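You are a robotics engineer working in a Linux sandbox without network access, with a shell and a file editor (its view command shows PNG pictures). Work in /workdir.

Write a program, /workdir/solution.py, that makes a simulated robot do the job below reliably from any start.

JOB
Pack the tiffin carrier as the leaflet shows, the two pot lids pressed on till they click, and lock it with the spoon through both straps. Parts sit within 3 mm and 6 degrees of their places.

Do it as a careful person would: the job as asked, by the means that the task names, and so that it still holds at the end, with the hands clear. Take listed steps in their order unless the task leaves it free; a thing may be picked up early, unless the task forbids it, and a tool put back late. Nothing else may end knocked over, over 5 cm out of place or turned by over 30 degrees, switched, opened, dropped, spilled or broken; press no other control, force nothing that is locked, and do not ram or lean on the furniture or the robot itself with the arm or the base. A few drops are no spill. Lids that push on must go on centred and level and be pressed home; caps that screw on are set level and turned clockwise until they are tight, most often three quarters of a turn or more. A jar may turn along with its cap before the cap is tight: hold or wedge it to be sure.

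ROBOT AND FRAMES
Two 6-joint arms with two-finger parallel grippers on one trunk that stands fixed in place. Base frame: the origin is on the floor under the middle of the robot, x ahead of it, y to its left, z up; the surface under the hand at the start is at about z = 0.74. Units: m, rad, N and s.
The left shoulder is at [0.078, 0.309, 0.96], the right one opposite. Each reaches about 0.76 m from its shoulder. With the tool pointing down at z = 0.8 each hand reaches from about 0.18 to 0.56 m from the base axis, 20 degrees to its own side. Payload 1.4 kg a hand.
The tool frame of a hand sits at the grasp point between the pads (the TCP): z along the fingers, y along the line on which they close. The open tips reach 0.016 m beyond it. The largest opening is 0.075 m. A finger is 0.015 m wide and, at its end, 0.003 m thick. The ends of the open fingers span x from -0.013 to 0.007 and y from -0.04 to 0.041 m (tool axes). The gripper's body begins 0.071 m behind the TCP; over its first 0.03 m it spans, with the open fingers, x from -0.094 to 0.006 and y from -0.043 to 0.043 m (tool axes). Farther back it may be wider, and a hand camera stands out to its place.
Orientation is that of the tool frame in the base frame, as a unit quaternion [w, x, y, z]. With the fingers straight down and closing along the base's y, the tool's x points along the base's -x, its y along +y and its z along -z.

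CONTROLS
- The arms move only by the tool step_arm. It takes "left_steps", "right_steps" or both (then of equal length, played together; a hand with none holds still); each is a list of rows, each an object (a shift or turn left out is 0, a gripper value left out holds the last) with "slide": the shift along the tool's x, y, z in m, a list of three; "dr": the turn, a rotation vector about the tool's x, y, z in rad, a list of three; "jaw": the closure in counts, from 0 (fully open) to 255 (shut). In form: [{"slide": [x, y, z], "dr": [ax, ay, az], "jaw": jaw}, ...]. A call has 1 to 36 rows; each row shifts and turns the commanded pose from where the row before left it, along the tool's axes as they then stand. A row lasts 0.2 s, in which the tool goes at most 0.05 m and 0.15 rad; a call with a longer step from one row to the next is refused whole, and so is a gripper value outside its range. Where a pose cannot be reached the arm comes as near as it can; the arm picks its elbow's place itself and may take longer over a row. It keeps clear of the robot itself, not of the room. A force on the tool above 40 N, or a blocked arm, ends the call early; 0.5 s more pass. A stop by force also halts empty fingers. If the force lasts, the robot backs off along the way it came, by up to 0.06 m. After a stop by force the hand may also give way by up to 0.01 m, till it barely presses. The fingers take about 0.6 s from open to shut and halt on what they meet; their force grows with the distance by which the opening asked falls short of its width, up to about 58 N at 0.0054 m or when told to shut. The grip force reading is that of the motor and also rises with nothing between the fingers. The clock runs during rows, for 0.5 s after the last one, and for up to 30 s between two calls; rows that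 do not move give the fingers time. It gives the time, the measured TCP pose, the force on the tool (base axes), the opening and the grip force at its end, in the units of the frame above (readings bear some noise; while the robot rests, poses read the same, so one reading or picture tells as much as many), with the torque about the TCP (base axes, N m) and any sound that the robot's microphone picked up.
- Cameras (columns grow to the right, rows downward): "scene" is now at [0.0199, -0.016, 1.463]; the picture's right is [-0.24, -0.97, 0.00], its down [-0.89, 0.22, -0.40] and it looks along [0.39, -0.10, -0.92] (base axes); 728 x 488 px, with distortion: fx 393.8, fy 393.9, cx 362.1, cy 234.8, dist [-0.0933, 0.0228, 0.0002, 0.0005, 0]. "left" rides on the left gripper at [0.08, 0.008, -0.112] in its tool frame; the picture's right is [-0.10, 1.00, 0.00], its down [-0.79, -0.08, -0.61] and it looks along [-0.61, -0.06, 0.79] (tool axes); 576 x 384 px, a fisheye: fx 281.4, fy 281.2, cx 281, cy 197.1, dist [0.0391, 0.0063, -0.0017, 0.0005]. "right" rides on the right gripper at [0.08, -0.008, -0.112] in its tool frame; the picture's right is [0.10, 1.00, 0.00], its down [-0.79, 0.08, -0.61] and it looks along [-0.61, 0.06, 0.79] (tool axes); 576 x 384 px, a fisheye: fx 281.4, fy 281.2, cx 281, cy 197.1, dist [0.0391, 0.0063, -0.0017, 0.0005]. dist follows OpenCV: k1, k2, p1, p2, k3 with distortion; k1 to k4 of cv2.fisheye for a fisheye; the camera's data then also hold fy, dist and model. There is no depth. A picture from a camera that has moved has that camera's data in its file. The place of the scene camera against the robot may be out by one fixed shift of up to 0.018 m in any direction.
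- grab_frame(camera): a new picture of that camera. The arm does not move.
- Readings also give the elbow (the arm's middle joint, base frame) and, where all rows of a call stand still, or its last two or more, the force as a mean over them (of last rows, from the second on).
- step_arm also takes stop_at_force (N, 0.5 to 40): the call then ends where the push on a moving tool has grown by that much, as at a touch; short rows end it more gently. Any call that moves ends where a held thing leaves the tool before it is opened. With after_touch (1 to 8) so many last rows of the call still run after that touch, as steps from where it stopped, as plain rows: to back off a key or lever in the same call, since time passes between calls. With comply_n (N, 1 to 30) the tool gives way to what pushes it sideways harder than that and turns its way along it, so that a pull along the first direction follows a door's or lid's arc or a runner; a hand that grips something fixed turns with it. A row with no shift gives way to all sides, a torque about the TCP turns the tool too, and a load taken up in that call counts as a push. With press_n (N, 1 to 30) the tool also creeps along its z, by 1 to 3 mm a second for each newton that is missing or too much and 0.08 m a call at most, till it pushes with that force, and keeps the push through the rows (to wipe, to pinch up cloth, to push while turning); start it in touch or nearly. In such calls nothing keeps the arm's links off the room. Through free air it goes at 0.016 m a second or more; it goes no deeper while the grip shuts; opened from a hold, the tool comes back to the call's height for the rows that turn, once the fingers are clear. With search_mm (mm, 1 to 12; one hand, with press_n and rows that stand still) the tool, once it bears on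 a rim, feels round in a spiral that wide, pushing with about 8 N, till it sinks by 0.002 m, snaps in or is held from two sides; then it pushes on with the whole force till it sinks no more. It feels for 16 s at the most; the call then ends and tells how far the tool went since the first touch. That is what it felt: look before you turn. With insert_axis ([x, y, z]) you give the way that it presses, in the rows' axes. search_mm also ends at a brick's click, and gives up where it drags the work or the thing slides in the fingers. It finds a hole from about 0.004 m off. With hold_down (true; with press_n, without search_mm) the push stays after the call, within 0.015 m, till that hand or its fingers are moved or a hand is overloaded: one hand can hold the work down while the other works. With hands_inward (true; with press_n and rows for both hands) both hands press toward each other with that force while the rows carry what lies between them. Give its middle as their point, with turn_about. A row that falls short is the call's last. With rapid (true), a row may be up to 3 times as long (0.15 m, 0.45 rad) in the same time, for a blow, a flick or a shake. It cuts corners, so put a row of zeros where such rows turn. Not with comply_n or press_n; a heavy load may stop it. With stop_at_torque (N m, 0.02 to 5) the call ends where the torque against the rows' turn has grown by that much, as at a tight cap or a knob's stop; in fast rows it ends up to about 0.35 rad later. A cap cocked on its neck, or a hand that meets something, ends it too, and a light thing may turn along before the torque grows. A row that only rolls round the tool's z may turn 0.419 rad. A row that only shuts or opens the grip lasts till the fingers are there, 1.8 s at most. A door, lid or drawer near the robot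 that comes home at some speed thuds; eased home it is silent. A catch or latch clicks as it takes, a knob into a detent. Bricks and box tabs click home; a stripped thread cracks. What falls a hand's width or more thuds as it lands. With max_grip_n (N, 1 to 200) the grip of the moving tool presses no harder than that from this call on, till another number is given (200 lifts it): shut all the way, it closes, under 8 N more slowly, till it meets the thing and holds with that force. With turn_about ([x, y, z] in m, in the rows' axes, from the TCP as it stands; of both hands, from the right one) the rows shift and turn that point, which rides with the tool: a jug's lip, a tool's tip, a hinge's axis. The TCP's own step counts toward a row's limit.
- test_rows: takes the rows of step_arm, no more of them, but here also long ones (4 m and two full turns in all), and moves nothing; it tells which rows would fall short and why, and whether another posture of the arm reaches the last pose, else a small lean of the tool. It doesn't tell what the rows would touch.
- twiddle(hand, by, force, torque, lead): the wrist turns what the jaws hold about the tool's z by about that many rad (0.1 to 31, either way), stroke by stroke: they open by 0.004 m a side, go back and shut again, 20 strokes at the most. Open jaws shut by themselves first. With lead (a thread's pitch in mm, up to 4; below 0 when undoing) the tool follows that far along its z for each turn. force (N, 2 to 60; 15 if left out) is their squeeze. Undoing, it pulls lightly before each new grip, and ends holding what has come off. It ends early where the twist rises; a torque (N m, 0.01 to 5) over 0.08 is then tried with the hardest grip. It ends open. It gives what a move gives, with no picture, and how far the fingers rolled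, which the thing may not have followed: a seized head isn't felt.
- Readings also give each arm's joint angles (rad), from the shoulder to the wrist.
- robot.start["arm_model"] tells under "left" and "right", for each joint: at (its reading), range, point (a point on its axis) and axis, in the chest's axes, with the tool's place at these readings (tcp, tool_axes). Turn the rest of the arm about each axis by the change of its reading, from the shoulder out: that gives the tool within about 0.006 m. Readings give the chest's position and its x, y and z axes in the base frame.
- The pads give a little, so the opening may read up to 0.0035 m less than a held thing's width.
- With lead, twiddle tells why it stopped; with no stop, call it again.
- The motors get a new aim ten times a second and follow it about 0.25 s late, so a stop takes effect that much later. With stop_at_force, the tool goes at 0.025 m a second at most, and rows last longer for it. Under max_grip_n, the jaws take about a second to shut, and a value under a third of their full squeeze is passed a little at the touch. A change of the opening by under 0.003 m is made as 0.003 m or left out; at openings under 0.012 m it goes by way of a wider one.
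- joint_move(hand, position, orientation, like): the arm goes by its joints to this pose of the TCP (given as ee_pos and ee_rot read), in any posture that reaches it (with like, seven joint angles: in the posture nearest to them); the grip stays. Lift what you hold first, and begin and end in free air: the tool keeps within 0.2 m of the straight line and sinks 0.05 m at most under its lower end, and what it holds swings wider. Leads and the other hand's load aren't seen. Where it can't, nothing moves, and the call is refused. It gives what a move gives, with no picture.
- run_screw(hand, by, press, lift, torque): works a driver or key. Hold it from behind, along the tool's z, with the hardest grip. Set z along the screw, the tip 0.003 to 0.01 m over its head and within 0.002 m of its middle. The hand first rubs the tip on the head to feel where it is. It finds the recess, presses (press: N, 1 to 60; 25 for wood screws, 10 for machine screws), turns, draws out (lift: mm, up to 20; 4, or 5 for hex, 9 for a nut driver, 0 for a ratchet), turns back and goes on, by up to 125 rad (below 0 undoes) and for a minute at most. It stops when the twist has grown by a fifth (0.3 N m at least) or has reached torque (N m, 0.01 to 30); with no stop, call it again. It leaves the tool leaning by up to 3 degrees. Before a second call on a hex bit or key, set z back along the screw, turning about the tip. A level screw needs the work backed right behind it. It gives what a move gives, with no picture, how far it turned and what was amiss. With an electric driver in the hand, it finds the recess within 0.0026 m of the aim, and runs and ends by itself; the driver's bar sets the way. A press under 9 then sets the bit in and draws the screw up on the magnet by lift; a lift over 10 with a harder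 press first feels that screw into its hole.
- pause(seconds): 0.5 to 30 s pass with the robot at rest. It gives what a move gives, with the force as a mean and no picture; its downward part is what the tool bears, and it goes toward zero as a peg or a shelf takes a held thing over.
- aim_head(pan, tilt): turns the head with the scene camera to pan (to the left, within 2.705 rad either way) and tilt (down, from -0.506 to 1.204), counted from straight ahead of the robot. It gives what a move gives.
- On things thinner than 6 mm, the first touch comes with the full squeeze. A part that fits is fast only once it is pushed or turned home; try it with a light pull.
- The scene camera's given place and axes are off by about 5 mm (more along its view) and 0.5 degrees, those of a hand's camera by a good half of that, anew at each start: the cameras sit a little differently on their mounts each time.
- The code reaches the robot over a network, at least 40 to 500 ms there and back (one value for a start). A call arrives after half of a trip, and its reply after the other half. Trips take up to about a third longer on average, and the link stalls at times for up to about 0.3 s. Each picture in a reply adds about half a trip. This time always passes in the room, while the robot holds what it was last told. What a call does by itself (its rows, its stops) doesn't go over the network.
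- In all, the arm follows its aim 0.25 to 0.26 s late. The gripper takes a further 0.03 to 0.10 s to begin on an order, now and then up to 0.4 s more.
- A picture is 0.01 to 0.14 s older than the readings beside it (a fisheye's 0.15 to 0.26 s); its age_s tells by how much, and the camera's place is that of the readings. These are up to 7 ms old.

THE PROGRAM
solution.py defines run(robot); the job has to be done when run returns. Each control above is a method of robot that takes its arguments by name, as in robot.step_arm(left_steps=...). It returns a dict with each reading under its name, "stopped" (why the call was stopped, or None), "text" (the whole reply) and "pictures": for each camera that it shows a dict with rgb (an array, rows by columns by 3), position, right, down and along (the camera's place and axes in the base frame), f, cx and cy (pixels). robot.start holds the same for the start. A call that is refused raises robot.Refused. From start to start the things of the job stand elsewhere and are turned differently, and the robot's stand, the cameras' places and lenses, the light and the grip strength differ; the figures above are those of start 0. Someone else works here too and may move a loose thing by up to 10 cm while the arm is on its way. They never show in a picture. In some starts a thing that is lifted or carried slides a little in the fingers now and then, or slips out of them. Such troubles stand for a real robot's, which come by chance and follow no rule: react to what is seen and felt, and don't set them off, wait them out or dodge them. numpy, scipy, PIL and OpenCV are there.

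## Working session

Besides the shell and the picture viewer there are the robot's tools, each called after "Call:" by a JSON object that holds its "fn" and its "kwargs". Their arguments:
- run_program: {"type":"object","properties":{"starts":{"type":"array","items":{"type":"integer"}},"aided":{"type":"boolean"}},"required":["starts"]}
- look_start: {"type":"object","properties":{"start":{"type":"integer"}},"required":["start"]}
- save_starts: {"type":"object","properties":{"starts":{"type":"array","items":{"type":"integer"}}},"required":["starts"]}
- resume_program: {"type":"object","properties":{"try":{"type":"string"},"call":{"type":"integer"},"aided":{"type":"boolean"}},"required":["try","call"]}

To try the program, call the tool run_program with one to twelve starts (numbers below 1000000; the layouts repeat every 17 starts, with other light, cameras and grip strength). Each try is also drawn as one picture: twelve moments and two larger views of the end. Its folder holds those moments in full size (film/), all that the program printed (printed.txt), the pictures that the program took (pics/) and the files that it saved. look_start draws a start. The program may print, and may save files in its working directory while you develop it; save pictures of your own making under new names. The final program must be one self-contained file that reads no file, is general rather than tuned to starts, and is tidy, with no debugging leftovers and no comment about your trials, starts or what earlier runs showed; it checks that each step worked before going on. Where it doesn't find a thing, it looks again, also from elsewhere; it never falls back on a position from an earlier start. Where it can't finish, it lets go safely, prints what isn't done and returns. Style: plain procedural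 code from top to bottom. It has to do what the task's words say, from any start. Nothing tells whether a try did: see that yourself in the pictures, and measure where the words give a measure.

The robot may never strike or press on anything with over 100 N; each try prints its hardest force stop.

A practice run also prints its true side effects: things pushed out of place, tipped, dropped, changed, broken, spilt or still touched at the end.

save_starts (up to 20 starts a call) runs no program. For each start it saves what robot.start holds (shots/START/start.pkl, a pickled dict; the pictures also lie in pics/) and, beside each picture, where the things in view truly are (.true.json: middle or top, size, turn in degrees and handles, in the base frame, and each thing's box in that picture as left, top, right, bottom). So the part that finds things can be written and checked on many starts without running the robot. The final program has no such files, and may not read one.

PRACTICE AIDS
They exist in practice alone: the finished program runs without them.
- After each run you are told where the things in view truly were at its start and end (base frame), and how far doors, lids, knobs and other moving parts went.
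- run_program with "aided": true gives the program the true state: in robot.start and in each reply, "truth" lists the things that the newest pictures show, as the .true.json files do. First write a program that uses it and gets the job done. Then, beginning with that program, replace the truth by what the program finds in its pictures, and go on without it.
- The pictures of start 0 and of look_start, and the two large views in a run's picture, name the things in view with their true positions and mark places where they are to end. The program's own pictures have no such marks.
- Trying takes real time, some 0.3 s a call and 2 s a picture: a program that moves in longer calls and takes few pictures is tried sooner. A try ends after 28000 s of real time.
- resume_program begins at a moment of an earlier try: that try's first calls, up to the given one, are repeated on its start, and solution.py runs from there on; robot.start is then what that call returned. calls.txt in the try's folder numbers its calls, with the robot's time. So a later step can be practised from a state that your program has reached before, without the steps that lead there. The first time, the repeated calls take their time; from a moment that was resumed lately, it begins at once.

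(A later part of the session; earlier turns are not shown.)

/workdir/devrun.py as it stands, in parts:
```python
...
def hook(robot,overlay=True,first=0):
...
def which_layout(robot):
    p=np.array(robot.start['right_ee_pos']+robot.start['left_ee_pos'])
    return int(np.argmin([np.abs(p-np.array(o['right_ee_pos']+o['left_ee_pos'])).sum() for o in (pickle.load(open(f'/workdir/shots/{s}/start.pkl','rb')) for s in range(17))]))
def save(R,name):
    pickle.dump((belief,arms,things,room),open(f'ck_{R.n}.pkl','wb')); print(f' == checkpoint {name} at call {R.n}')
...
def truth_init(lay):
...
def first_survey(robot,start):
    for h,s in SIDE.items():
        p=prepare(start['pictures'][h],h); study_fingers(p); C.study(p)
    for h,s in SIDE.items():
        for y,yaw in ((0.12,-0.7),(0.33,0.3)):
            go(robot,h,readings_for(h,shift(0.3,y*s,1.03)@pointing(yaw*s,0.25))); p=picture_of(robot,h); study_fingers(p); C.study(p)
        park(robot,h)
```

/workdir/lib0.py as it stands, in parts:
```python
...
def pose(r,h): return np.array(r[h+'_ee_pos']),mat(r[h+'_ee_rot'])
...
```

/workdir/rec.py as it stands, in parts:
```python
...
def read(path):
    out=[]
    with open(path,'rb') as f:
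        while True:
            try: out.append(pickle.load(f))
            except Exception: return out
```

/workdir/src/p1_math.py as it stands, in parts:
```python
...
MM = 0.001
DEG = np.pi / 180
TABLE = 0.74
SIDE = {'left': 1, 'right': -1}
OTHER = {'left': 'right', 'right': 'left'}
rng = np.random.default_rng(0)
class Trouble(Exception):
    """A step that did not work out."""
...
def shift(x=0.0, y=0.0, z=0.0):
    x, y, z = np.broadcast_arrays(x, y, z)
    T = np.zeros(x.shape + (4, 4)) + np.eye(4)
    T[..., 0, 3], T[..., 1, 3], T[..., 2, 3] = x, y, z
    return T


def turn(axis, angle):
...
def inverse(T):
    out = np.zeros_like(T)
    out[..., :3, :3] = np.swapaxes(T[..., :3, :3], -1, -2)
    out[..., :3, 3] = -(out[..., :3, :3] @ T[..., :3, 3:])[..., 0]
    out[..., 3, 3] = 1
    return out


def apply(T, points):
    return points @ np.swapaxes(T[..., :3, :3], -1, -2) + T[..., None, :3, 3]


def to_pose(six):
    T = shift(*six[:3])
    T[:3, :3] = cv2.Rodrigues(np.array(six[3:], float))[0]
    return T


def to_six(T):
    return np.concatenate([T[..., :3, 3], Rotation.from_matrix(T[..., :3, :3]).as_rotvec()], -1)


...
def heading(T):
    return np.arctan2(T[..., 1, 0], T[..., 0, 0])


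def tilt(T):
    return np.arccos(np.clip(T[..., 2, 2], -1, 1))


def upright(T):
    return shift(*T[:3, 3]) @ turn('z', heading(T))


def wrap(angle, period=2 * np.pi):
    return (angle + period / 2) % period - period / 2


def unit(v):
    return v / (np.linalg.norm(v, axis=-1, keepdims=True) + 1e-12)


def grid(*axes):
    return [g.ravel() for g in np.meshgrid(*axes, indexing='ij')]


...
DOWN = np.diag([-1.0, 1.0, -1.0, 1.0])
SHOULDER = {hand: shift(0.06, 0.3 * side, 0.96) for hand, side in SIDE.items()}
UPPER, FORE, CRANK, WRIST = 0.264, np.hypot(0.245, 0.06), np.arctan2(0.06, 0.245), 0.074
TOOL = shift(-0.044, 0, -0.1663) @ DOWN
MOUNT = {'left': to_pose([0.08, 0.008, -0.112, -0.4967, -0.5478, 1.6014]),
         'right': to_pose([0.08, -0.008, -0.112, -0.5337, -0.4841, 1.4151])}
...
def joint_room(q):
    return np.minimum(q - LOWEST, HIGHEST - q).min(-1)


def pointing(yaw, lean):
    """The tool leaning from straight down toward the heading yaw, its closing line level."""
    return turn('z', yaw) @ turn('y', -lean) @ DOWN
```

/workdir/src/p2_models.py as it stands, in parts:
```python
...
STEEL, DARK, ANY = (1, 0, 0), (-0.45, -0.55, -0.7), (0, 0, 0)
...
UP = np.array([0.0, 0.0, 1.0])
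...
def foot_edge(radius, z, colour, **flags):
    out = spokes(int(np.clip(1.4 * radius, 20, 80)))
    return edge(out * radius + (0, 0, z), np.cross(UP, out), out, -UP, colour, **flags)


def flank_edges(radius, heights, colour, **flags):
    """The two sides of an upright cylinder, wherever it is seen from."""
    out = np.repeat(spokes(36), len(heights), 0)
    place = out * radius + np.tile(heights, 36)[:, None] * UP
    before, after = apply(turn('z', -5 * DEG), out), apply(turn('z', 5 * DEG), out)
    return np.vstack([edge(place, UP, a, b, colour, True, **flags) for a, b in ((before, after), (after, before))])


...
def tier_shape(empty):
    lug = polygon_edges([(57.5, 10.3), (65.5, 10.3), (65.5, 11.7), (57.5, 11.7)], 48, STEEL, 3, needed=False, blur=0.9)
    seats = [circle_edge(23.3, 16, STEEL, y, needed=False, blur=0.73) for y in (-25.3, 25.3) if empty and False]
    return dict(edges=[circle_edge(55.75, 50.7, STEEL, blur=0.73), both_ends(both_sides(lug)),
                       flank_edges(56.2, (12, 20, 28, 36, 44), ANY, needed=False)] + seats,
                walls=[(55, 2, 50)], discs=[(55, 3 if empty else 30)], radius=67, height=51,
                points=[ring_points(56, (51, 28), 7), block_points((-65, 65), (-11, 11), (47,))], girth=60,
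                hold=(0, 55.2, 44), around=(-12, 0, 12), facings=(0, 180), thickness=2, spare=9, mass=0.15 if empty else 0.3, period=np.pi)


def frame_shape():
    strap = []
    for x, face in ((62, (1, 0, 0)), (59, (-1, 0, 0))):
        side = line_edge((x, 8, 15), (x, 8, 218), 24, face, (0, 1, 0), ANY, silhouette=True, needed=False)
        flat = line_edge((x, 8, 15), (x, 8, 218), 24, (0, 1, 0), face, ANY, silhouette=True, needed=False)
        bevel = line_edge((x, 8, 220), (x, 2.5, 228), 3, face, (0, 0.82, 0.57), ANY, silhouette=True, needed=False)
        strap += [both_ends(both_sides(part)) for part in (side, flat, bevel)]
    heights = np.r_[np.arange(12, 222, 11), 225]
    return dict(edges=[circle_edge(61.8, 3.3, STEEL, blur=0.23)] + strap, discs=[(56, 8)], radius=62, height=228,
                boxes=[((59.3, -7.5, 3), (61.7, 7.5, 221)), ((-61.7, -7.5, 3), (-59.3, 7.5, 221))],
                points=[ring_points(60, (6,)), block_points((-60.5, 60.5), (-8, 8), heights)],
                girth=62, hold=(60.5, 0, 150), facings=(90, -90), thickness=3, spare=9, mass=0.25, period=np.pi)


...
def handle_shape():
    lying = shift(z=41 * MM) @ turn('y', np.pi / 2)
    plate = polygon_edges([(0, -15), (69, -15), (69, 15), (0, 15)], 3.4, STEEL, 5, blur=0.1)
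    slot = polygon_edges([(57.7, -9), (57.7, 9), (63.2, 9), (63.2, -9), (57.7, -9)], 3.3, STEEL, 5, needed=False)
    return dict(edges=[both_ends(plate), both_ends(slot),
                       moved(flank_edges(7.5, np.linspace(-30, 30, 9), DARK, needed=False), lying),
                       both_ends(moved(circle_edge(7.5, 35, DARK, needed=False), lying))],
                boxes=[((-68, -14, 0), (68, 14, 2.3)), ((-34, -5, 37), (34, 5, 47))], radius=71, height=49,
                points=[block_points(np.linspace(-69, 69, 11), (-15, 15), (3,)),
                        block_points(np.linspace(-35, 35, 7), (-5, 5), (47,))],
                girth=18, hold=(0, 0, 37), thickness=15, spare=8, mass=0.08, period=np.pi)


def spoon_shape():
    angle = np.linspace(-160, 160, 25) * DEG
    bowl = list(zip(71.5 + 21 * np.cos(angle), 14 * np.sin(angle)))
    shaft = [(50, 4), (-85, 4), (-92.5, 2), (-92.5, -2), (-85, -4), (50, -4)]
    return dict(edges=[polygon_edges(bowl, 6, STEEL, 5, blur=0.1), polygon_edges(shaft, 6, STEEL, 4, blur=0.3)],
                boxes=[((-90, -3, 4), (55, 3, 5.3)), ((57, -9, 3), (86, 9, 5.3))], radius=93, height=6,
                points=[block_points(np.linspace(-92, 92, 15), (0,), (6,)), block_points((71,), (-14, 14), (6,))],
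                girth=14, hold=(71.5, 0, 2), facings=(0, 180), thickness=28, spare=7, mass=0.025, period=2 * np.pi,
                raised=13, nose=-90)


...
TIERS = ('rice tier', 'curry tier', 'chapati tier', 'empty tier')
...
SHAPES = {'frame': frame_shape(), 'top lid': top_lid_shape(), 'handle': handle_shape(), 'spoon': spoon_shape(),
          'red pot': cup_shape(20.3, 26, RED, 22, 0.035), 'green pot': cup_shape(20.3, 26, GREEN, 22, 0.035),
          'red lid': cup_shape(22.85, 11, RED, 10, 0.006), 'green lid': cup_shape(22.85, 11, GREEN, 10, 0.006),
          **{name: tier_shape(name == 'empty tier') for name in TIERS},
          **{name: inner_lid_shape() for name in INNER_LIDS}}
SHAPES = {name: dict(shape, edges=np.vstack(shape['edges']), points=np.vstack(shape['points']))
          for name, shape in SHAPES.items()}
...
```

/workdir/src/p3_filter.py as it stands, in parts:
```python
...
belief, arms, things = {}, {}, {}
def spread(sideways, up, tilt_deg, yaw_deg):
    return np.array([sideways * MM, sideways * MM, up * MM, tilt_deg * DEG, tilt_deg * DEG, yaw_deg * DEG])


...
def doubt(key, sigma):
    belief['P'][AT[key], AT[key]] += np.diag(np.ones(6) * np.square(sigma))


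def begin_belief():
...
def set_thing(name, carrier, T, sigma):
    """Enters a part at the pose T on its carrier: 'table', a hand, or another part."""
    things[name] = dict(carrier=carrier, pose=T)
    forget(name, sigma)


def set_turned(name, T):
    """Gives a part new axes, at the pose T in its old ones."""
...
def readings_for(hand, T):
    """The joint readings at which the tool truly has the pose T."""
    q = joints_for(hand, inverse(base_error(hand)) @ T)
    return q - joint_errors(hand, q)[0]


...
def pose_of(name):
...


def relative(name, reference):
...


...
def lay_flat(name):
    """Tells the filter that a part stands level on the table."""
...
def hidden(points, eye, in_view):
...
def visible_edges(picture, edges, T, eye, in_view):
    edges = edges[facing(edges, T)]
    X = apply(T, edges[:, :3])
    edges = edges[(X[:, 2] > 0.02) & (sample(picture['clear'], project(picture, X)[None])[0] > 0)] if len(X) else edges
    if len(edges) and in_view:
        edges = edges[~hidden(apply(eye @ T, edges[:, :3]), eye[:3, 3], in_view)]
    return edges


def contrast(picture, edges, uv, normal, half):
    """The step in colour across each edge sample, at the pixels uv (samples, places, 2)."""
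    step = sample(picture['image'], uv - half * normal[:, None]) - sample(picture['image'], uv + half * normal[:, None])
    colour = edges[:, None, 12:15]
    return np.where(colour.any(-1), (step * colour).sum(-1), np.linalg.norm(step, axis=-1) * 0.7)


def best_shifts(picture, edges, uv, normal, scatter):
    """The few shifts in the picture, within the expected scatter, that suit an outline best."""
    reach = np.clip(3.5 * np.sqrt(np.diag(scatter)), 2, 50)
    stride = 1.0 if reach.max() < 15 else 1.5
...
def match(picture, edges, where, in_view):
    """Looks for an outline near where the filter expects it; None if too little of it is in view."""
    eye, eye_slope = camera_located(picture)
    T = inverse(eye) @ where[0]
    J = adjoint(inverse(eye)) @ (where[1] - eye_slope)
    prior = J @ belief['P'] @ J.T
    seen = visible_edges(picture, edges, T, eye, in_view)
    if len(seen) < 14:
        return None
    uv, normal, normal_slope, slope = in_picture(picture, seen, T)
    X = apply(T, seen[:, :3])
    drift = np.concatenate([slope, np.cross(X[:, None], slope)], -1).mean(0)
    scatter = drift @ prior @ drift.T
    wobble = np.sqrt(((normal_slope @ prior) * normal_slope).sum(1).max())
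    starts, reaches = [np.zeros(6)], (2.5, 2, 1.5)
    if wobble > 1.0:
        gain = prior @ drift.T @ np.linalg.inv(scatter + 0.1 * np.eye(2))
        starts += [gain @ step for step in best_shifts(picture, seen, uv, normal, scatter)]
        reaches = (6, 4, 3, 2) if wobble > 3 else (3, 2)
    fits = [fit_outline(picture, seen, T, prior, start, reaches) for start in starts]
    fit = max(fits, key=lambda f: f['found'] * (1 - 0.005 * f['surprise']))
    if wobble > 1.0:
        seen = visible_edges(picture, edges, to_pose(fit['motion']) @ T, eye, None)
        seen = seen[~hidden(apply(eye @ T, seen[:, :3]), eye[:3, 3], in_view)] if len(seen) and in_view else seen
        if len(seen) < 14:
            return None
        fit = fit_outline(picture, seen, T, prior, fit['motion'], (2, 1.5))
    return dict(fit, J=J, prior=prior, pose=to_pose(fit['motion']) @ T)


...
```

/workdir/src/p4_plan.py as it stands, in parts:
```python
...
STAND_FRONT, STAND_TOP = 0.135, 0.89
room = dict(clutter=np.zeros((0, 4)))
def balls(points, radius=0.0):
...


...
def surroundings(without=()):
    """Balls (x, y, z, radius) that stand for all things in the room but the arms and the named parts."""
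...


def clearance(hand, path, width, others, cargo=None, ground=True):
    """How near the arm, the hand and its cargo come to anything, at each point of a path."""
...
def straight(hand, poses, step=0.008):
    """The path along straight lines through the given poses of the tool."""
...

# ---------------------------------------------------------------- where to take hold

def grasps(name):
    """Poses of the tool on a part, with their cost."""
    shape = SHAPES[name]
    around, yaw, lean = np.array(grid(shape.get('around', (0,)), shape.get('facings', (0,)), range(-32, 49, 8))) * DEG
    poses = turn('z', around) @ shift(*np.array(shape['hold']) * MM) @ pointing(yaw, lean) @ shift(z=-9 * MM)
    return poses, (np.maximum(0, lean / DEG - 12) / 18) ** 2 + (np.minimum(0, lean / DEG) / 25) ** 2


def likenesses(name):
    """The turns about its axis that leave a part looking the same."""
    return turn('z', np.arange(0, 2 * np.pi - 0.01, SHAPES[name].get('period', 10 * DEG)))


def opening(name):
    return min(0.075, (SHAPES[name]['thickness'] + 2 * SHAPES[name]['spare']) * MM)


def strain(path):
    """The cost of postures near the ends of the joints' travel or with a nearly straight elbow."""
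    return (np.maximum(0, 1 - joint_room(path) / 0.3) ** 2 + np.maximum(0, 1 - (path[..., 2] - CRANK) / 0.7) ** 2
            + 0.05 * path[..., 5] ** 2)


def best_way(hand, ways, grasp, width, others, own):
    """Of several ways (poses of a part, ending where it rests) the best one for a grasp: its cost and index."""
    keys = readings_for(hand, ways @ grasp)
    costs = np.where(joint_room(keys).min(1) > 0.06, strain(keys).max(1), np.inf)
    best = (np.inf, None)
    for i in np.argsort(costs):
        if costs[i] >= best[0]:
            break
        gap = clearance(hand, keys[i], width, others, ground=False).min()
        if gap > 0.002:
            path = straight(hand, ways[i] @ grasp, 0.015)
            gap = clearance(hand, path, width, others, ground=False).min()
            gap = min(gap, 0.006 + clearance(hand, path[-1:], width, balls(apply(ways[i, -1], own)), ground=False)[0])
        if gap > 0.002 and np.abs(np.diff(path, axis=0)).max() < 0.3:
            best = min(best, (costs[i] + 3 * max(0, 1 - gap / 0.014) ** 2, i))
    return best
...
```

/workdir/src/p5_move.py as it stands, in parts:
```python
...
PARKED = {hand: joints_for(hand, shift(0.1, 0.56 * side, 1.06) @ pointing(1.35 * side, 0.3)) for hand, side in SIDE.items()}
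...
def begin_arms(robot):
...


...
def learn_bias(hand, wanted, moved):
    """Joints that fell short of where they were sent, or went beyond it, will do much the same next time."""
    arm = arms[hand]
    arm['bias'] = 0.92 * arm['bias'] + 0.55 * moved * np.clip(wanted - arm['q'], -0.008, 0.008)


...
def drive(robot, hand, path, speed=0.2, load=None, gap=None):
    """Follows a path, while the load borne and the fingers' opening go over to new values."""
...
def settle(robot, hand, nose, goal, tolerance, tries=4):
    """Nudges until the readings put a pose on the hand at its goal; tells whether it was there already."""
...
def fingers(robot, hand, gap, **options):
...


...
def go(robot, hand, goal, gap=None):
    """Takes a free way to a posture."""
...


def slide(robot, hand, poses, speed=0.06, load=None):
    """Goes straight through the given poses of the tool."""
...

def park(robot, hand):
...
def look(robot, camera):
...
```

```bash
cd /workdir && python - <<'E'
p='/workdir/src/p4_plan.py'; s=open(p).read()
s=s[:s.index('# ---------------------------------------------------------------- where to take hold')]
s+='''# ---------------------------------------------------------------- where to take hold

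def grasps(name):
    """Poses of the tool on a part, with their cost: the camera sees best with little lean."""
    shape = SHAPES[name]
    around, yaw, roll, lean = grid(shape.get('around', (0,)), shape.get('facings', (0,)), shape.get('rolls', (0,)),
                                   range(-32, 57, 8))
    poses = (turn('z', around * DEG) @ shift(*np.array(shape['hold']) * MM) @ turn('x', roll * DEG)
             @ pointing(yaw * DEG, lean * DEG) @ inverse(PINCH))
    return poses, (np.maximum(0, lean - 12) / 18) ** 2 + (np.minimum(0, lean) / 25) ** 2 + (roll / 20) ** 2 + (around / 90) ** 2


def likenesses(name):
    """The turns about its axis that leave a part looking the same."""
    return turn('z', np.arange(0, 2 * np.pi - 0.01, SHAPES[name].get('period', 10 * DEG)))


def opening(name):
    return min(0.075, (SHAPES[name]['thickness'] + 2 * SHAPES[name]['spare']) * MM)


def strain(path):
    """The cost of postures near the ends of the joints' travel or with a nearly straight elbow."""
    return (np.maximum(0, 1 - joint_room(path) / 0.3) ** 2 + np.maximum(0, 1 - (path[..., 2] - CRANK) / 0.7) ** 2
            + 0.05 * path[..., 5] ** 2)


def options(name, poses, hands=HANDS):
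    """The least cost of leading a part through poses, by hand, grasp and likeness of the part."""
    tools, own = grasps(name)
    ways = poses @ likenesses(name)[:, None]
    least = np.full((2, len(tools), len(ways)), np.inf)
    for hand in hands:
        keys = readings_for(hand, ways @ tools[:, None, None])
        least[HANDS.index(hand)] = np.where(joint_room(keys).min(-1) > 0.06, strain(keys).max(-1) + own[:, None] / 2, np.inf)
    return dict(name=name, ways=ways, tools=tools, least=least, known={}, others=surroundings((name,)))


def full_cost(option, key):
    """The cost of a hand and grasp with regard to what stands around, and the part's last pose."""
    if key not in option['known']:
        hand, grasp, width = HANDS[key[0]], option['tools'][key[1]], opening(option['name'])
        costs, best = option['least'][key], (np.inf, None)
        for i in np.argsort(costs):
            if costs[i] >= best[0]:
                break
            way = option['ways'][i]
            keys = readings_for(hand, way @ grasp)
            own = balls(apply(way[-1], SHAPES[option['name']]['points']))
            gap = min(clearance(hand, keys, width, option['others'], ground=False).min(),
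                      0.006 + clearance(hand, keys[-1:], width, own, ground=False)[0])
            if gap > 0.002:
                path = straight(hand, way @ grasp, 0.015)
                gap = min(gap, clearance(hand, path, width, option['others'], ground=False).min())
                cost = costs[i] + 3 * max(0, 1 - gap / 0.014) ** 2
                if gap > 0.002 and cost < best[0] and np.abs(np.diff(path, axis=0)).max() < 0.3:
                    best = (cost, way[-1])
        option['known'][key] = best
    return option['known'][key]


def pair_bounds(first, last):
    return first['least'].min(-1) + last['least'].min(-1)


def best_leg(first, last, limit=np.inf):
    """The cheapest hand and grasp that serve at both ends of a leg."""
    bounds, best = pair_bounds(first, last), dict(cost=limit)
    for key in zip(*np.unravel_index(np.argsort(bounds, None), bounds.shape)):
        if bounds[key] >= best['cost']:
            break
        cost, end = full_cost(last, key)
        if cost < best['cost'] and cost + full_cost(first, key)[0] < best['cost']:
            best = dict(cost=cost + full_cost(first, key)[0], hand=HANDS[key[0]], grasp=last['tools'][key[1]],
                        start=full_cost(first, key)[1], end=end)
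    return best if 'hand' in best else dict(cost=np.inf)


def free_spots(name, near, count, reserved=()):
    """Places on the table with room for a part, the nearest to a point first."""
    spots = np.column_stack(grid(np.arange(0.2, 0.6, 0.01), np.arange(-0.6, 0.4, 0.01)))
    others = np.vstack([surroundings((name,)), *reserved])
    gap = (cdist(spots, others[:, :2]) - others[:, 3]).min(1)
    gap = np.minimum(gap, spots[:, 0] - STAND_FRONT) - SHAPES[name]['radius'] * MM
    costs = np.where(gap > 0.01, np.linalg.norm(spots - near, axis=1) + 2 * np.maximum(0, 0.03 - gap), np.inf)
    chosen = []
    while len(chosen) < count and costs.min() < np.inf:
        chosen.append(spots[np.argmin(costs)])
        costs[np.linalg.norm(spots - chosen[-1], axis=1) < 0.04] = np.inf
    return chosen


'''
open(p,'w').write(s)
p='/workdir/src/p1_math.py'; s=open(p).read()
s=s.replace("SIDE = {'left': 1, 'right': -1}\n","HANDS = ('left', 'right')\nSIDE = {'left': 1, 'right': -1}\n")
s=s.replace("MOUNT = {","PINCH = shift(z=0.009)\nMOUNT = {")
open(p,'w').write(s)
p='/workdir/src/p2_models.py'; s=open(p).read()
s=s.replace("around=(-12, 0, 12), facings=(0, 180), thickness=2, spare=9, mass=0.15 if empty else 0.3, period=np.pi)","around=range(-60, 61, 12), facings=(0, 180), thickness=2, spare=9,\n                mass=0.15 if empty else 0.3, period=np.pi)")
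s=s.replace("hold=(0, 55.2, 44)","hold=(0, 55.2, 42)")
s=s.replace("flank_edges(56.2, (12, 20, 28, 36, 44), ANY, needed=False)] + seats","flank_edges(56.2, (12, 20, 28, 36, 44), ANY, needed=False), foot_edge(56.2, 5, ANY, needed=False)] + seats")
s=s.replace("girth=62, hold=(60.5, 0, 150), facings=(90, -90), thickness=3, spare=9,","girth=62, hold=(60.5, 0, 185), facings=(90, -90), rolls=(0,), thickness=3, spare=9,")
s=s.replace("girth=18, hold=(0, 0, 37), thickness=15,","girth=18, hold=(0, 0, 39), rolls=range(-24, 25, 12), thickness=15,")
s=s.replace("facings=(0, 180), thickness=28,","facings=(0, 180), rolls=range(-16, 17, 8), thickness=28,")
open(p,'w').write(s)
p='/workdir/src/p3_filter.py'; s=open(p).read()
s=s.replace('''    if len(edges) and in_view:
        edges = edges[~hidden(apply(eye @ T, edges[:, :3]), eye[:3, 3], in_view)]
    return edges
''','''    if len(edges) and in_view:
        edges = edges[~hidden(apply(eye @ T, edges[:, :3]), eye[:3, 3], in_view)]
    return against_background(edges, eye @ T, eye[:3, 3]) if in_view else edges


def against_background(edges, T, eye):
    """Steel is known to be brighter than the table only; before wall or leaflet any contrast counts."""
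    ray = apply(T, edges[:, :3]) - eye
    behind = eye + ray * ((TABLE - eye[2]) / np.minimum(ray[:, 2], -1e-6))[:, None]
    off_table = (behind[:, 0] > 0.62) | (behind[:, 0] < STAND_FRONT) | (behind[:, 1] < -0.75)
    silhouette = ((edges[:, 9:12] @ T[:3, :3].T) * ray).sum(1) > 0
    edges = edges.copy()
    edges[off_table & silhouette & (edges[:, 12] == 1), 12] = 0
    return edges
''')
s=s.replace('''        seen = visible_edges(picture, edges, to_pose(fit['motion']) @ T, eye, None)
        seen = seen[~hidden(apply(eye @ T, seen[:, :3]), eye[:3, 3], in_view)] if len(seen) and in_view else seen
''','''        seen = visible_edges(picture, edges, to_pose(fit['motion']) @ T, eye, None)
        if len(seen) and in_view:
            seen = against_background(seen[~hidden(apply(eye @ T, seen[:, :3]), eye[:3, 3], in_view)], eye @ T, eye[:3, 3])
''')
open(p,'w').write(s)
p='/workdir/src/p5_move.py'; s=open(p).read()
s=s.replace("    arm['bias'] = 0.92 * arm['bias'] + 0.55 * moved * np.clip(wanted - arm['q'], -0.008, 0.008)\n","    short = wanted - arm['q']\n    unhindered = np.abs(short).max() < 0.018\n    arm['bias'] = np.clip(0.92 * arm['bias'] + 0.55 * unhindered * moved * np.clip(short, -0.008, 0.008), -0.012, 0.012)\n")
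open(p,'w').write(s)
E
cat > src/p7_work.py <<'E'
# ---------------------------------------------------------------- the parts' ways into the carrier
# A stop on a part's way: the thing it is reckoned from, the place on that and the tolerance (mm).
# The last stop is where the part is to stay. Tiers and the top lid enter between the straps from
# the side, so that they cannot catch on the straps' tips.

def stop(reference, place, tolerance):
    return dict(reference=reference, pose=shift(*np.array(place) * MM), tolerance=np.array(tolerance) * MM)


def straight_down(reference, heights, y=0):
    """From a loose stop to a fine one just above an opening, and on into it."""
    tolerances = [(2.5, 2.5, 4), (0.8, 0.8, 1.5)] + [(2, 2, 3)] * (len(heights) - 2)
    return [stop(reference, (0, y, z), tolerance) for z, tolerance in zip(heights, tolerances)]


def tier_way(below):
    z = 3.5 if below == 'frame' else 46
    return [stop('frame', (0, 55, 206), (1.5, 6, 3)), stop('frame', (0, 0, 206), (2, 2, 3)), stop('frame', (0, 0, 172), (2.5, 2.5, 5)),
            stop(below, (0, 0, z + 9), (1, 1, 2)), stop(below, (0, 0, z), (2, 2, 2))]


def inner_lid_way(tier):
    return [stop('frame', (0, 0, 238), (3, 3, 4))] + straight_down(tier, (0, 55, 44, 27.8))[1:]


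WAYS = {'rice tier': tier_way('frame'), 'inner lid 1': inner_lid_way('rice tier'),
        'curry tier': tier_way('rice tier'), 'inner lid 2': inner_lid_way('curry tier'),
        'chapati tier': tier_way('curry tier'), 'inner lid 3': inner_lid_way('chapati tier'),
        'empty tier': tier_way('chapati tier'),
        'red pot': straight_down('empty tier', (95, 20, 5), 25.3), 'green pot': straight_down('empty tier', (95, 20, 5), -25.3),
        'red lid': straight_down('red pot', (90, 29, 17)), 'green lid': straight_down('green pot', (90, 29, 17)),
        'top lid': [stop('frame', (0, 55, 204), (1.5, 6, 3)), stop('empty tier', (0, 0, 55), (0.8, 0.8, 1.5)),
                    stop('empty tier', (0, 0, 44.5), (2, 2, 2))],
        'handle': straight_down('frame', (245, 231, 220, 207)),
        'spoon': [stop('frame', (175, 0, 212), (3, 1.5, 1.5)), stop('frame', (158, 0, 209), (2, 1, 0.8)),
                  stop('frame', (140, 0, 208.5), (3, 1, 1)), stop('frame', (45, 0, 208.5), (3, 1, 1)),
                  stop('frame', (14, 0, 208.5), (1, 2, 2))]}


def rise_of(name):
    """How far above its grasp a hand comes and goes."""
    return max(45, SHAPES[name]['height'] - SHAPES[name]['hold'][2] + 25) * MM


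def table_way(name, spot, yaw):
    """The way down onto a spot of the table."""
    T = shift(*spot) @ turn('z', yaw)
    return [dict(stop('table', (0, 0, 0), (4, 4, 4)), pose=shift(z=z) @ T) for z in (rise_of(name), 0)]


def poses_of(way):
    return np.array([pose_of(at['reference']) @ at['pose'] for at in way])


def like(name, T, near):
    """The likeness of a part's pose T whose heading is closest to that of the pose near."""
    angle = heading(inverse(T) @ near)
    return T @ turn('z', angle - wrap(angle, SHAPES[name]['period']) if 'period' in SHAPES[name] else angle)


def goal_at(name, at):
    return like(name, poses_of([at])[0], pose_of(name))


def miss_at(name, at):
    """How far a part is off a stop: its shift and turn in the stop's axes."""
    goal = poses_of([at])[0]
    return to_six(inverse(goal) @ like(name, pose_of(name), goal))


def plan(name, way):
    """The next leg for a part: along its way or, where no grasp serves well, to a spot between."""
    picks = options(name, shift(z=np.array([rise_of(name), 0])) @ pose_of(name))
    puts = options(name, poses_of(way), HANDS if way[-1]['reference'] == 'table' else ('right',))
    best = dict(best_leg(picks, puts), way=way)
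    total, between = best['cost'], []
    if total > DETOUR + picks['least'].min() + puts['least'].min():
        for spot in free_spots(name, HANDOVER, 10):
            for yaw in np.arange(0, SHAPES[name].get('period', 0.1) - 0.01, np.pi / 6):
                down = table_way(name, spot, yaw)
                middle = options(name, poses_of(down))
                between.append((DETOUR + pair_bounds(picks, middle).min() + pair_bounds(middle, puts).min(), middle, down))
    for bound, middle, down in sorted(between, key=lambda entry: entry[0])[:15]:
        if bound < total - 0.5:
            second = best_leg(middle, puts, total - DETOUR)['cost']
            first = best_leg(picks, middle, total - DETOUR - second) if second < np.inf else dict(cost=np.inf)
            if DETOUR + first['cost'] + second < total:
                best, total = dict(first, way=down), DETOUR + first['cost'] + second
    if total == np.inf:
        raise Trouble(f'no hand can take the {name} to its place')
    return best


DETOUR, HANDOVER = 1.0, (0.33, 0.0)

# ---------------------------------------------------------------- picking up and putting down

def weight_of(name):
    return (0, 0, -9.81 * SHAPES[name]['mass'])


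def pick(robot, hand, name, grasp):
    """Takes a part by a grasp (the tool's pose on the part) and lifts it."""
    shape, hold = SHAPES[name], shift(*(grasp @ PINCH)[:3, 3])
    park(robot, OTHER[hand])
    go(robot, hand, readings_for(hand, shift(z=rise_of(name)) @ pose_of(name) @ grasp), opening(name))
    look(robot, hand)
    for rise, tolerance in ((rise_of(name) - 0.023, spread(2.5, 4, 2, 2)), (0, spread(1.8, 1.4, 1.5, 1.5))):
        slide(robot, hand, [shift(z=rise) @ pose_of(name) @ grasp])
        look(robot, hand)
        if not settle(robot, hand, inverse(grasp) @ hold, shift(z=rise) @ pose_of(name) @ hold, tolerance, 3):
            look(robot, hand)
    fingers(robot, hand, 0, max_grip_n=shape.get('grip', 200))
    set_thing(name, hand, relative(name, hand), spread(2, 1.5, 1.5, 2))
    arms[hand]['load_at'] = apply(relative(name, hand), UP[None] * 0.3 * shape['height'] * MM)[0]
    look(robot, hand)
    slide(robot, hand, [shift(z=0.008) @ pose_of(hand)], load=weight_of(name))
    slide(robot, hand, [shift(z=0.04) @ pose_of(hand)])
    doubt(name, spread(1.5, 1.5, 2, 1.5))
    look(robot, hand)


def tool_for(hand, name, T):
    """The tool's pose that brings the part in the hand to the pose T."""
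    return T @ inverse(relative(name, hand))


def look_inside(robot, hand, way):
    """A look while a part may be touching the carrier and shifting it."""
    if way[-1]['reference'] != 'table':
        doubt('frame', spread(0.6, 0.1, 0.2, 0.6))
    return look(robot, hand)


def align(robot, hand, name, way, at):
    """Nudges and looks in turn till the leading point of the part in the hand is at a stop."""
    nose = shift(SHAPES[name].get('nose', 0) * MM)
    tolerance = np.r_[at['tolerance'], 1 * DEG, 1 * DEG, (15 * at['tolerance'][1] if 'period' in SHAPES[name] else 0.3)]
    for _ in range(4):
        axes = upright(poses_of([at])[0]) if 'period' in SHAPES[name] else goal_at(name, at)
        turned = inverse(goal_at(name, at)) @ shift(*goal_at(name, at)[:3, 3]) @ shift(*-axes[:3, 3]) @ axes
        if settle(robot, hand, relative(name, hand) @ nose, goal_at(name, at) @ nose, tolerance):
            return
        look_inside(robot, hand, way)


def lag_at(name, way, index):
    """How far a part is short of a stop, along the way there."""
    ends = poses_of(way[index - 1:index + 1])[:, :3, 3]
    return (ends[1] - pose_of(name)[:3, 3]) @ unit(ends[1] - ends[0])


def rub(robot, hand, name, way, index, radius):
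    """Leans a part lightly on what holds it up and circles, so that it finds its opening."""
    goal = shift(z=max(0, lag_at(name, way, index) - 0.004)) @ goal_at(name, way[index])
    circle = [goal @ shift(radius * np.cos(a), radius * np.sin(a)) for a in np.arange(0, 9.5, 0.7)] if radius else []
    slide(robot, hand, [tool_for(hand, name, T) for T in circle + [goal]], 0.015, (0, 0, 1))
    look_inside(robot, hand, way)
    note(f'rub {radius}', name, way[index])


def put(robot, hand, name, way, end):
    """Takes the part in the hand along its way; end is the likeness in which it is to arrive."""
    go(robot, hand, readings_for(hand, tool_for(hand, name, like(name, poses_of(way)[0], end))))
    look_inside(robot, hand, way)
    index, setbacks = 0, 0
    while index < len(way) - 1:
        note('arrive', name, way[index])
        align(robot, hand, name, way, way[index])
        note('aligned', name, way[index])
        index += 1
        last = index == len(way) - 1
        if last:
            checkpoint(robot, name + ' hover')
        slide(robot, hand, [tool_for(hand, name, goal_at(name, way[index]))], 0.03 if last else 0.06, weight_of(name))
        look_inside(robot, hand, way)
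        if last and 'pot' in way[index]['reference']:
            return press(robot, hand, name, way)
        allowed = 0.002 if last else 0.006
        if (last or lag_at(name, way, index) > allowed) and name != 'spoon':
            note('down', name, way[index])
            for radius in (0, 0.0015, 0.0025):
                rub(robot, hand, name, way, index, radius)
                if lag_at(name, way, index) < allowed:
                    break
        if lag_at(name, way, index) > allowed + 0.002 * (name == 'spoon'):
            note('BLOCKED', name, way[index])
            setbacks, index = setbacks + 1, index - 1
            slide(robot, hand, [tool_for(hand, name, goal_at(name, way[index]))], 0.05, weight_of(name))
            look_inside(robot, hand, way)
            if setbacks > 2:
                raise Trouble(f'the {name} does not go in')


def press(robot, hand, name, way):
    at = way[-1]
    note('down', name, at)
    rub(robot, hand, name, way, len(way) - 1, 0)
    arms[hand]['clicked'] = False
    for force in (6, 12, 18, 24, 30):
        drive(robot, hand, arms[hand]['q'][None], 0.02, (0, 0, force))
        look_inside(robot, hand, way)
        note(f'press {force}', name, at)
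        if arms[hand]['clicked']:
            break


def let_go(robot, hand, name, way):
    at = way[-1]
    if np.abs(arms[hand]['load']).max() > 1.5:
        drive(robot, hand, arms[hand]['q'][None], load=(0, 0, 0))
    arms[hand]['load'] = np.zeros(3)
    fingers(robot, hand, opening(name))
    set_thing(name, at['reference'], like(name, relative(name, at['reference']), at['pose']), spread(1.5, 1.5, 1.2, 1.5))
    above = max(rise_of(name), (TABLE + 0.245 - pose_of(hand)[2, 3]) * (at['reference'] != 'table'))
    for up in (0.025, above - 0.025):
        slide(robot, hand, [shift(z=up) @ pose_of(hand)], 0.08)
        look_inside(robot, hand, way)
        note('left', name, at)
    for flat in ('frame', name):
        if things[flat]['carrier'] == 'table':
            lay_flat(flat)


def bring(robot, name, way):
    """Takes a part along a way, by way of the table where it has to change grasps."""
    leg = {}
    while leg.get('way') is not way:
        leg = plan(name, way)
        hand = leg['hand']
        print('=====', name, hand, round(leg['cost'], 1), 'lean %.0f' % (tilt(leg['grasp'] @ DOWN) / DEG), leg['grasp'][:3, 3] / MM,
              'direct' if leg['way'] is way else 'between', leg['end'][:2, 3] / MM)
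        set_turned(name, inverse(pose_of(name)) @ leg['start'])
        pick(robot, hand, name, leg['grasp'])
        print('  in hand', to_six(leg['grasp'] @ relative(name, hand)) * (1e3, 1e3, 1e3, 57, 57, 57))
        put(robot, hand, name, leg['way'], leg['end'])
        let_go(robot, hand, name, leg['way'])
        if name == 'spoon' and leg['way'] is not way:
            SHAPES[name]['raised'] = 0
        checkpoint(robot, name + (' done' if leg['way'] is way else ' between'))


# ---------------------------------------------------------------- the job

def site_frame(robot):
    """Stands the frame where the right hand works best: its straps nearly in line with that arm."""
    reach, angle = grid(np.arange(0.34, 0.415, 0.005), np.arange(0, 56, 1) * DEG)
    spots = SHOULDER['right'][:2, 3] + reach[:, None] * np.c_[np.cos(angle), np.sin(angle)]
    gaps = {name: cdist(spots, apply(pose_of(name), SHAPES[name]['points'])[:, :2]).min(1) - 0.062 for name in things if name != 'frame'}
    fixed = (cdist(spots, room['clutter'][:, :2]) - room['clutter'][:, 3]).min(1) - 0.062
    costs = ((reach - 0.375) / 0.04) ** 2 + (angle - 0.5) ** 2 + 30 * np.maximum(0, 1 - fixed / 0.1)
    for name, gap in gaps.items():
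        costs += np.where(gap < 0.012, 30 if name == 'spoon' else 2.5, np.maximum(0, 1.5 - gap / 0.016))
    best = np.argmin(costs)
    for name, gap in gaps.items():
        if gap[best] < 0.012:
            T = pose_of(name)
            spot = free_spots(name, T[:2, 3], 1, [(*spots[best], TABLE, 0.075)])[0]
            bring(robot, name, table_way(name, spot, heading(T)))
    bring(robot, 'frame', table_way('frame', spots[best], angle[best] - 168 * DEG))


def cover(name):
    """Parts that the newest one hides are no longer looked for."""
    order = list(WAYS)
    if name in TIERS[1:] or name == 'top lid':
        for earlier in order[:order.index(name)]:
            things[earlier]['covered'] = True


def note(*a):
    pass


def checkpoint(*a):
    pass
E
python - <<'E'
p='/workdir/src/p7_work.py'; s=open(p).read()
s=s.replace('''        axes = upright(poses_of([at])[0]) if 'period' in SHAPES[name] else goal_at(name, at)
        turned = inverse(goal_at(name, at)) @ shift(*goal_at(name, at)[:3, 3]) @ shift(*-axes[:3, 3]) @ axes
        if settle(robot, hand, relative(name, hand) @ nose, goal_at(name, at) @ nose, tolerance):
''','''        goal = poses_of([at])[0]
        if settle(robot, hand, inverse(pose_of(hand)) @ like(name, pose_of(name), goal) @ nose, goal @ nose, tolerance):
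''')
open(p,'w').write(s)
E
cat > solution.py <<'E'
import sys
sys.path.insert(0,'/workdir')
from devrun import *
def run(robot):
    lay=which_layout(robot); print('layout',lay); start=robot.start; robot=hook(robot)
    begin_belief(); begin_arms(robot); truth_init(lay); first_survey(robot,start)
    save(robot,'survey')
    try:
        site_frame(robot)
        for name,way in WAYS.items():
            bring(robot,name,way); cover(name)
        for h in SIDE: park(robot,h)
        C.look(robot,'scene')
    except Exception: traceback.print_exc(file=sys.stdout)
E
cat > tools/f6.py <<'E'
"""plans only"""
import sys; sys.path.insert(0,'/workdir')
from devrun import *
def fbring(robot,name,way):
    leg={}
    for k in range(4):
        t=time.time()
        try: leg=plan(name,way)
        except Trouble: print(f' !!{name}',end=''); leg=dict(way=way); set_thing(name,way[-1]['reference'],way[-1]['pose'],0.001); return
        at=leg['way'][-1]; set_thing(name,at['reference'],at['pose'],0.001)
        print(f" {name[:3]+name[-1] if k==0 else '>'}:{leg['hand'][0]}{leg['cost']:.1f}/{tilt(leg['grasp']@DOWN)/DEG:.0f}",end=(f'({time.time()-t:.0f}s)' if time.time()-t>4 else ''))
        if leg['way'] is way: break
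C.bring=fbring
for lay in eval(sys.argv[1]):
    begin_belief()
    for h in SIDE: arms[h]=dict(q=PARKED[h],width=0.075,load=np.zeros(3),load_at=np.zeros(3))
    truth_init(lay); print(lay,end=' ')
    if 'red pot' not in things: set_thing('red pot','table',shift(0.6,0.45),0.001)
    site_frame(None); F=pose_of('frame'); print(' @',(F[:2,3]*1e3).round(),'r%.0f'%(1e3*np.hypot(F[0,3]-0.06,F[1,3]+0.3)),end='')
    for n,w in WAYS.items(): fbring(None,n,w)
    print(flush=True)
E
sh build.sh; cd tools; (python f6.py "range(0,9)" > /tmp/a.txt 2>&1 &  python f6.py "range(9,17)" > /tmp/b.txt 2>&1; wait); cat /tmp/a.txt /tmp/b.txt
```

```text
0  frae:r0.4/16 @ [ 418. -133.] r395 ricr:l0.5/8 >:r0.1/16 inn1:r0.7/8 curr:l0.2/16 >:r0.1/16 inn2:r0.7/16 char:r0.1/16 inn3:r0.6/16 empr:r1.2/24 redt:l1.6/32(4s) >:r2.4/8 !!green pot redd:r1.4/8 gred:r2.3/8 topd:r0.1/16 hane:r0.5/20 spon:r0.5/18 >:r1.1/8
1  frae:r0.4/16 @ [ 415. -178.] r375 ricr:r1.5/24 inn1:r0.6/8 curr:l0.2/16 >:r0.1/16 inn2:r0.6/16 char:r0.1/16 inn3:r0.7/8 empr:l0.1/16 >:r0.1/16 redt:l0.8/24 >:r1.5/8 !!green pot redd:r1.6/8 gred:r2.6/0(5s) topd:r0.1/8 hane:r0.2/16 spon:r1.3/0
2  hane:l0.0/8 frae:l2.5/40 @ [363. -71.] r380 ricr:l0.2/8 >:r0.1/16 inn1:r0.6/8 curr:l0.1/8 >:r0.5/16 inn2:r0.6/16 char:r0.1/16 inn3:r0.5/16 empr:l0.1/16 >:r0.1/16 redt:l0.7/24 >:r1.6/8 !!green pot redd:r1.3/8 gred:r2.7/8 topd:r0.1/8 hane:r0.2/16 spon:r1.8/18
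3  frae:r0.8/24 @ [ 466. -243.] r410 ricr:l0.3/16 >:r0.1/16 inn1:r0.8/8 curr:l0.2/16 >:r0.1/16 inn2:r0.8/8 char:r0.2/16 inn3:r3.8/40 empr:l0.1/8 >:r0.1/16 redt:l1.5/32(4s) >:r2.5/8 !!green pot redd:r1.6/8 !!green lid topd:r0.1/16 hane:r0.9/27 spon:r1.3/0
4  hane:r0.1/16 frae:r0.6/16 @ [ 388. -118.] r375 ricr:r1.4/24 inn1:r0.6/8 curr:l0.2/16 >:r0.1/16 inn2:r0.6/16 char:r0.1/16 inn3:r0.4/16 empr:l0.1/8 >:r0.1/16 redt:l5.2/48 >:r1.5/8 !!green pot redd:r1.3/8 gred:r1.4/0 topd:r0.1/8 hane:r0.2/16 spon:r2.4/18
5  hane:r0.1/0 frae:r0.7/24 @ [ 411. -129.] r390 ricr:l0.7/24 >:r0.1/16 inn1:r0.7/8 curr:l0.2/8 >:r0.1/16 inn2:r0.7/16 char:r0.1/16 inn3:r1.8/24 >:r0.5/16 empr:l0.1/8 >:r0.1/16 redt:l3.5/40(4s) >:r2.3/8 !!green pot redd:r2.3/8 gred:r2.2/8 topd:r0.1/16 hane:r0.3/16 spon:r2.1/29
6  frae:l0.2/16 @ [360. -20.] r410 ricr:l0.3/8 >:r0.2/16 inn1:r0.8/8 curr:l0.4/16 >:r0.1/16 inn2:r0.8/8 char:r0.6/16 inn3:r0.7/16 empr:l0.2/16 >:r0.1/16 redt:l0.8/24 >:r2.6/8 !!green pot redd:r2.7/24 !!green lid topd:r0.1/16 hane:r0.5/20 spon:r1.9/8
7  frae:r1.8/24 >:r0.5/16 @ [ 465. -300.] r405 ricr:r1.5/24 inn1:r0.8/8 curr:l0.2/16 >:r0.1/16 inn2:r0.8/8 char:r0.1/16 inn3:r3.9/40 empr:l0.1/8 >:r0.1/16 redt:l0.3/8(8s) >:r2.5/8 !!green pot redd:r1.7/8 !!green lid topd:r0.1/16 hane:r0.4/16 spon:r1.8/8
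8  frae:r0.4/16 @ [ 409. -137.] r385 ricr:r1.2/24 inn1:r0.7/8 curr:l0.1/16 >:r0.1/16 inn2:r0.6/16 char:r1.1/8 inn3:r0.5/16 empr:l0.1/8 >:r0.1/16 redt:r2.7/32(4s) !!green pot redd:r1.3/8 gred:r1.9/8 topd:r0.1/16 hane:r0.4/20 spon:r1.2/0
9  frae:r0.3/16 @ [ 400. -142.] r375 ricr:r1.2/24 inn1:r0.6/8 curr:l0.2/16 >:r0.1/16 inn2:r0.6/16 char:r0.1/16 inn3:r0.4/16 empr:r0.5/24 redt:l1.6/32 >:r1.5/8 !!green pot redd:r1.3/8 gred:r1.4/0 topd:r0.1/8 hane:r0.6/20 spon:r0.6/18 >:r1.1/8
10  inn3:r0.4/8 frae:r0.5/16 @ [ 403. -147.] r375 ricr:l0.1/16 >:r0.1/16 inn1:r0.6/8 curr:l0.2/16 >:r0.1/16 inn2:r0.6/16 char:r0.1/16 inn3:r2.1/8 empr:l0.1/8 >:r0.1/16 redt:l0.3/0(6s) >:r1.5/8 !!green pot redd:r1.3/8 gred:r1.1/16(6s) >:r1.4/0 topd:r0.1/8 hane:r0.2/16 spon:r1.3/11
11  frae:r1.3/16 @ [ 426. -152.] r395 ricr:r0.8/24 inn1:r0.7/8 curr:l0.2/16 >:r0.1/16 inn2:r0.7/16 char:r0.1/16 inn3:r1.2/8 empr:r1.3/32 redt:l0.3/8(7s) >:r2.4/8 !!green pot redd:r1.4/8 gred:r2.3/8 topd:r0.1/16 hane:r0.5/20 spon:r1.7/8
12  frae:r0.3/16 @ [ 391. -124.] r375 ricr:r1.3/8 inn1:r0.6/8 curr:l0.1/16 >:r0.2/16 inn2:r0.6/16 char:r0.1/16 inn3:r0.5/16 empr:r0.1/16 redt:l0.3/8(5s) >:r1.5/8 !!green pot redd:r3.4/16(6s) gred:r1.4/0 topd:r0.1/8 hane:r0.4/20 spon:r1.3/0
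13  frae:r0.5/16 @ [ 432. -127.] r410 ricr:l0.2/8 >:r0.1/16 inn1:r0.8/8 curr:l4.4/48 >:r0.2/16 inn2:r0.8/24 char:r0.1/16 inn3:r0.9/24 empr:r0.6/24 redt:l0.9/24 >:r2.5/8 !!green pot redd:r1.6/8 !!green lid topd:r0.1/16 hane:r0.7/20 spon:r3.5/22
14  inn1:r0.0/8 frae:r0.4/16 @ [ 388. -118.] r375 ricr:l0.1/16 >:r0.5/8 inn1:r0.6/8 curr:l0.2/16 >:r0.1/16 inn2:r0.6/16 char:r0.1/16 inn3:r1.4/24 empr:l0.1/16 >:r0.1/16 redt:l2.7/40 >:r1.6/8 !!green pot redd:r2.0/8 gred:r1.6/0 topd:r0.1/8 hane:r0.3/16 spon:r2.8/16
15  frae:r0.3/16 @ [ 388. -118.] r375 ricr:r0.8/24 inn1:r0.6/8 curr:l0.1/16 >:r0.2/16 inn2:r0.6/16 char:r0.1/16 inn3:r1.1/0 empr:r0.6/24 redt:l0.3/8(5s) >:r1.5/8 !!green pot redd:r1.3/8 gred:r1.4/0 topd:r0.1/8 hane:r0.2/16 spon:r3.3/18
16  frae:r0.4/16 @ [ 430. -194.] r385 ricr:r0.8/24 inn1:r0.7/8 curr:l0.2/16 >:r0.1/16 inn2:r0.6/16 char:r0.1/16 inn3:r0.5/16 empr:r0.5/24 redt:l0.4/16 >:r1.6/8 !!green pot redd:r3.6/16 gred:r1.9/8 topd:r0.1/16 hane:r0.5/20 spon:r1.4/8
```

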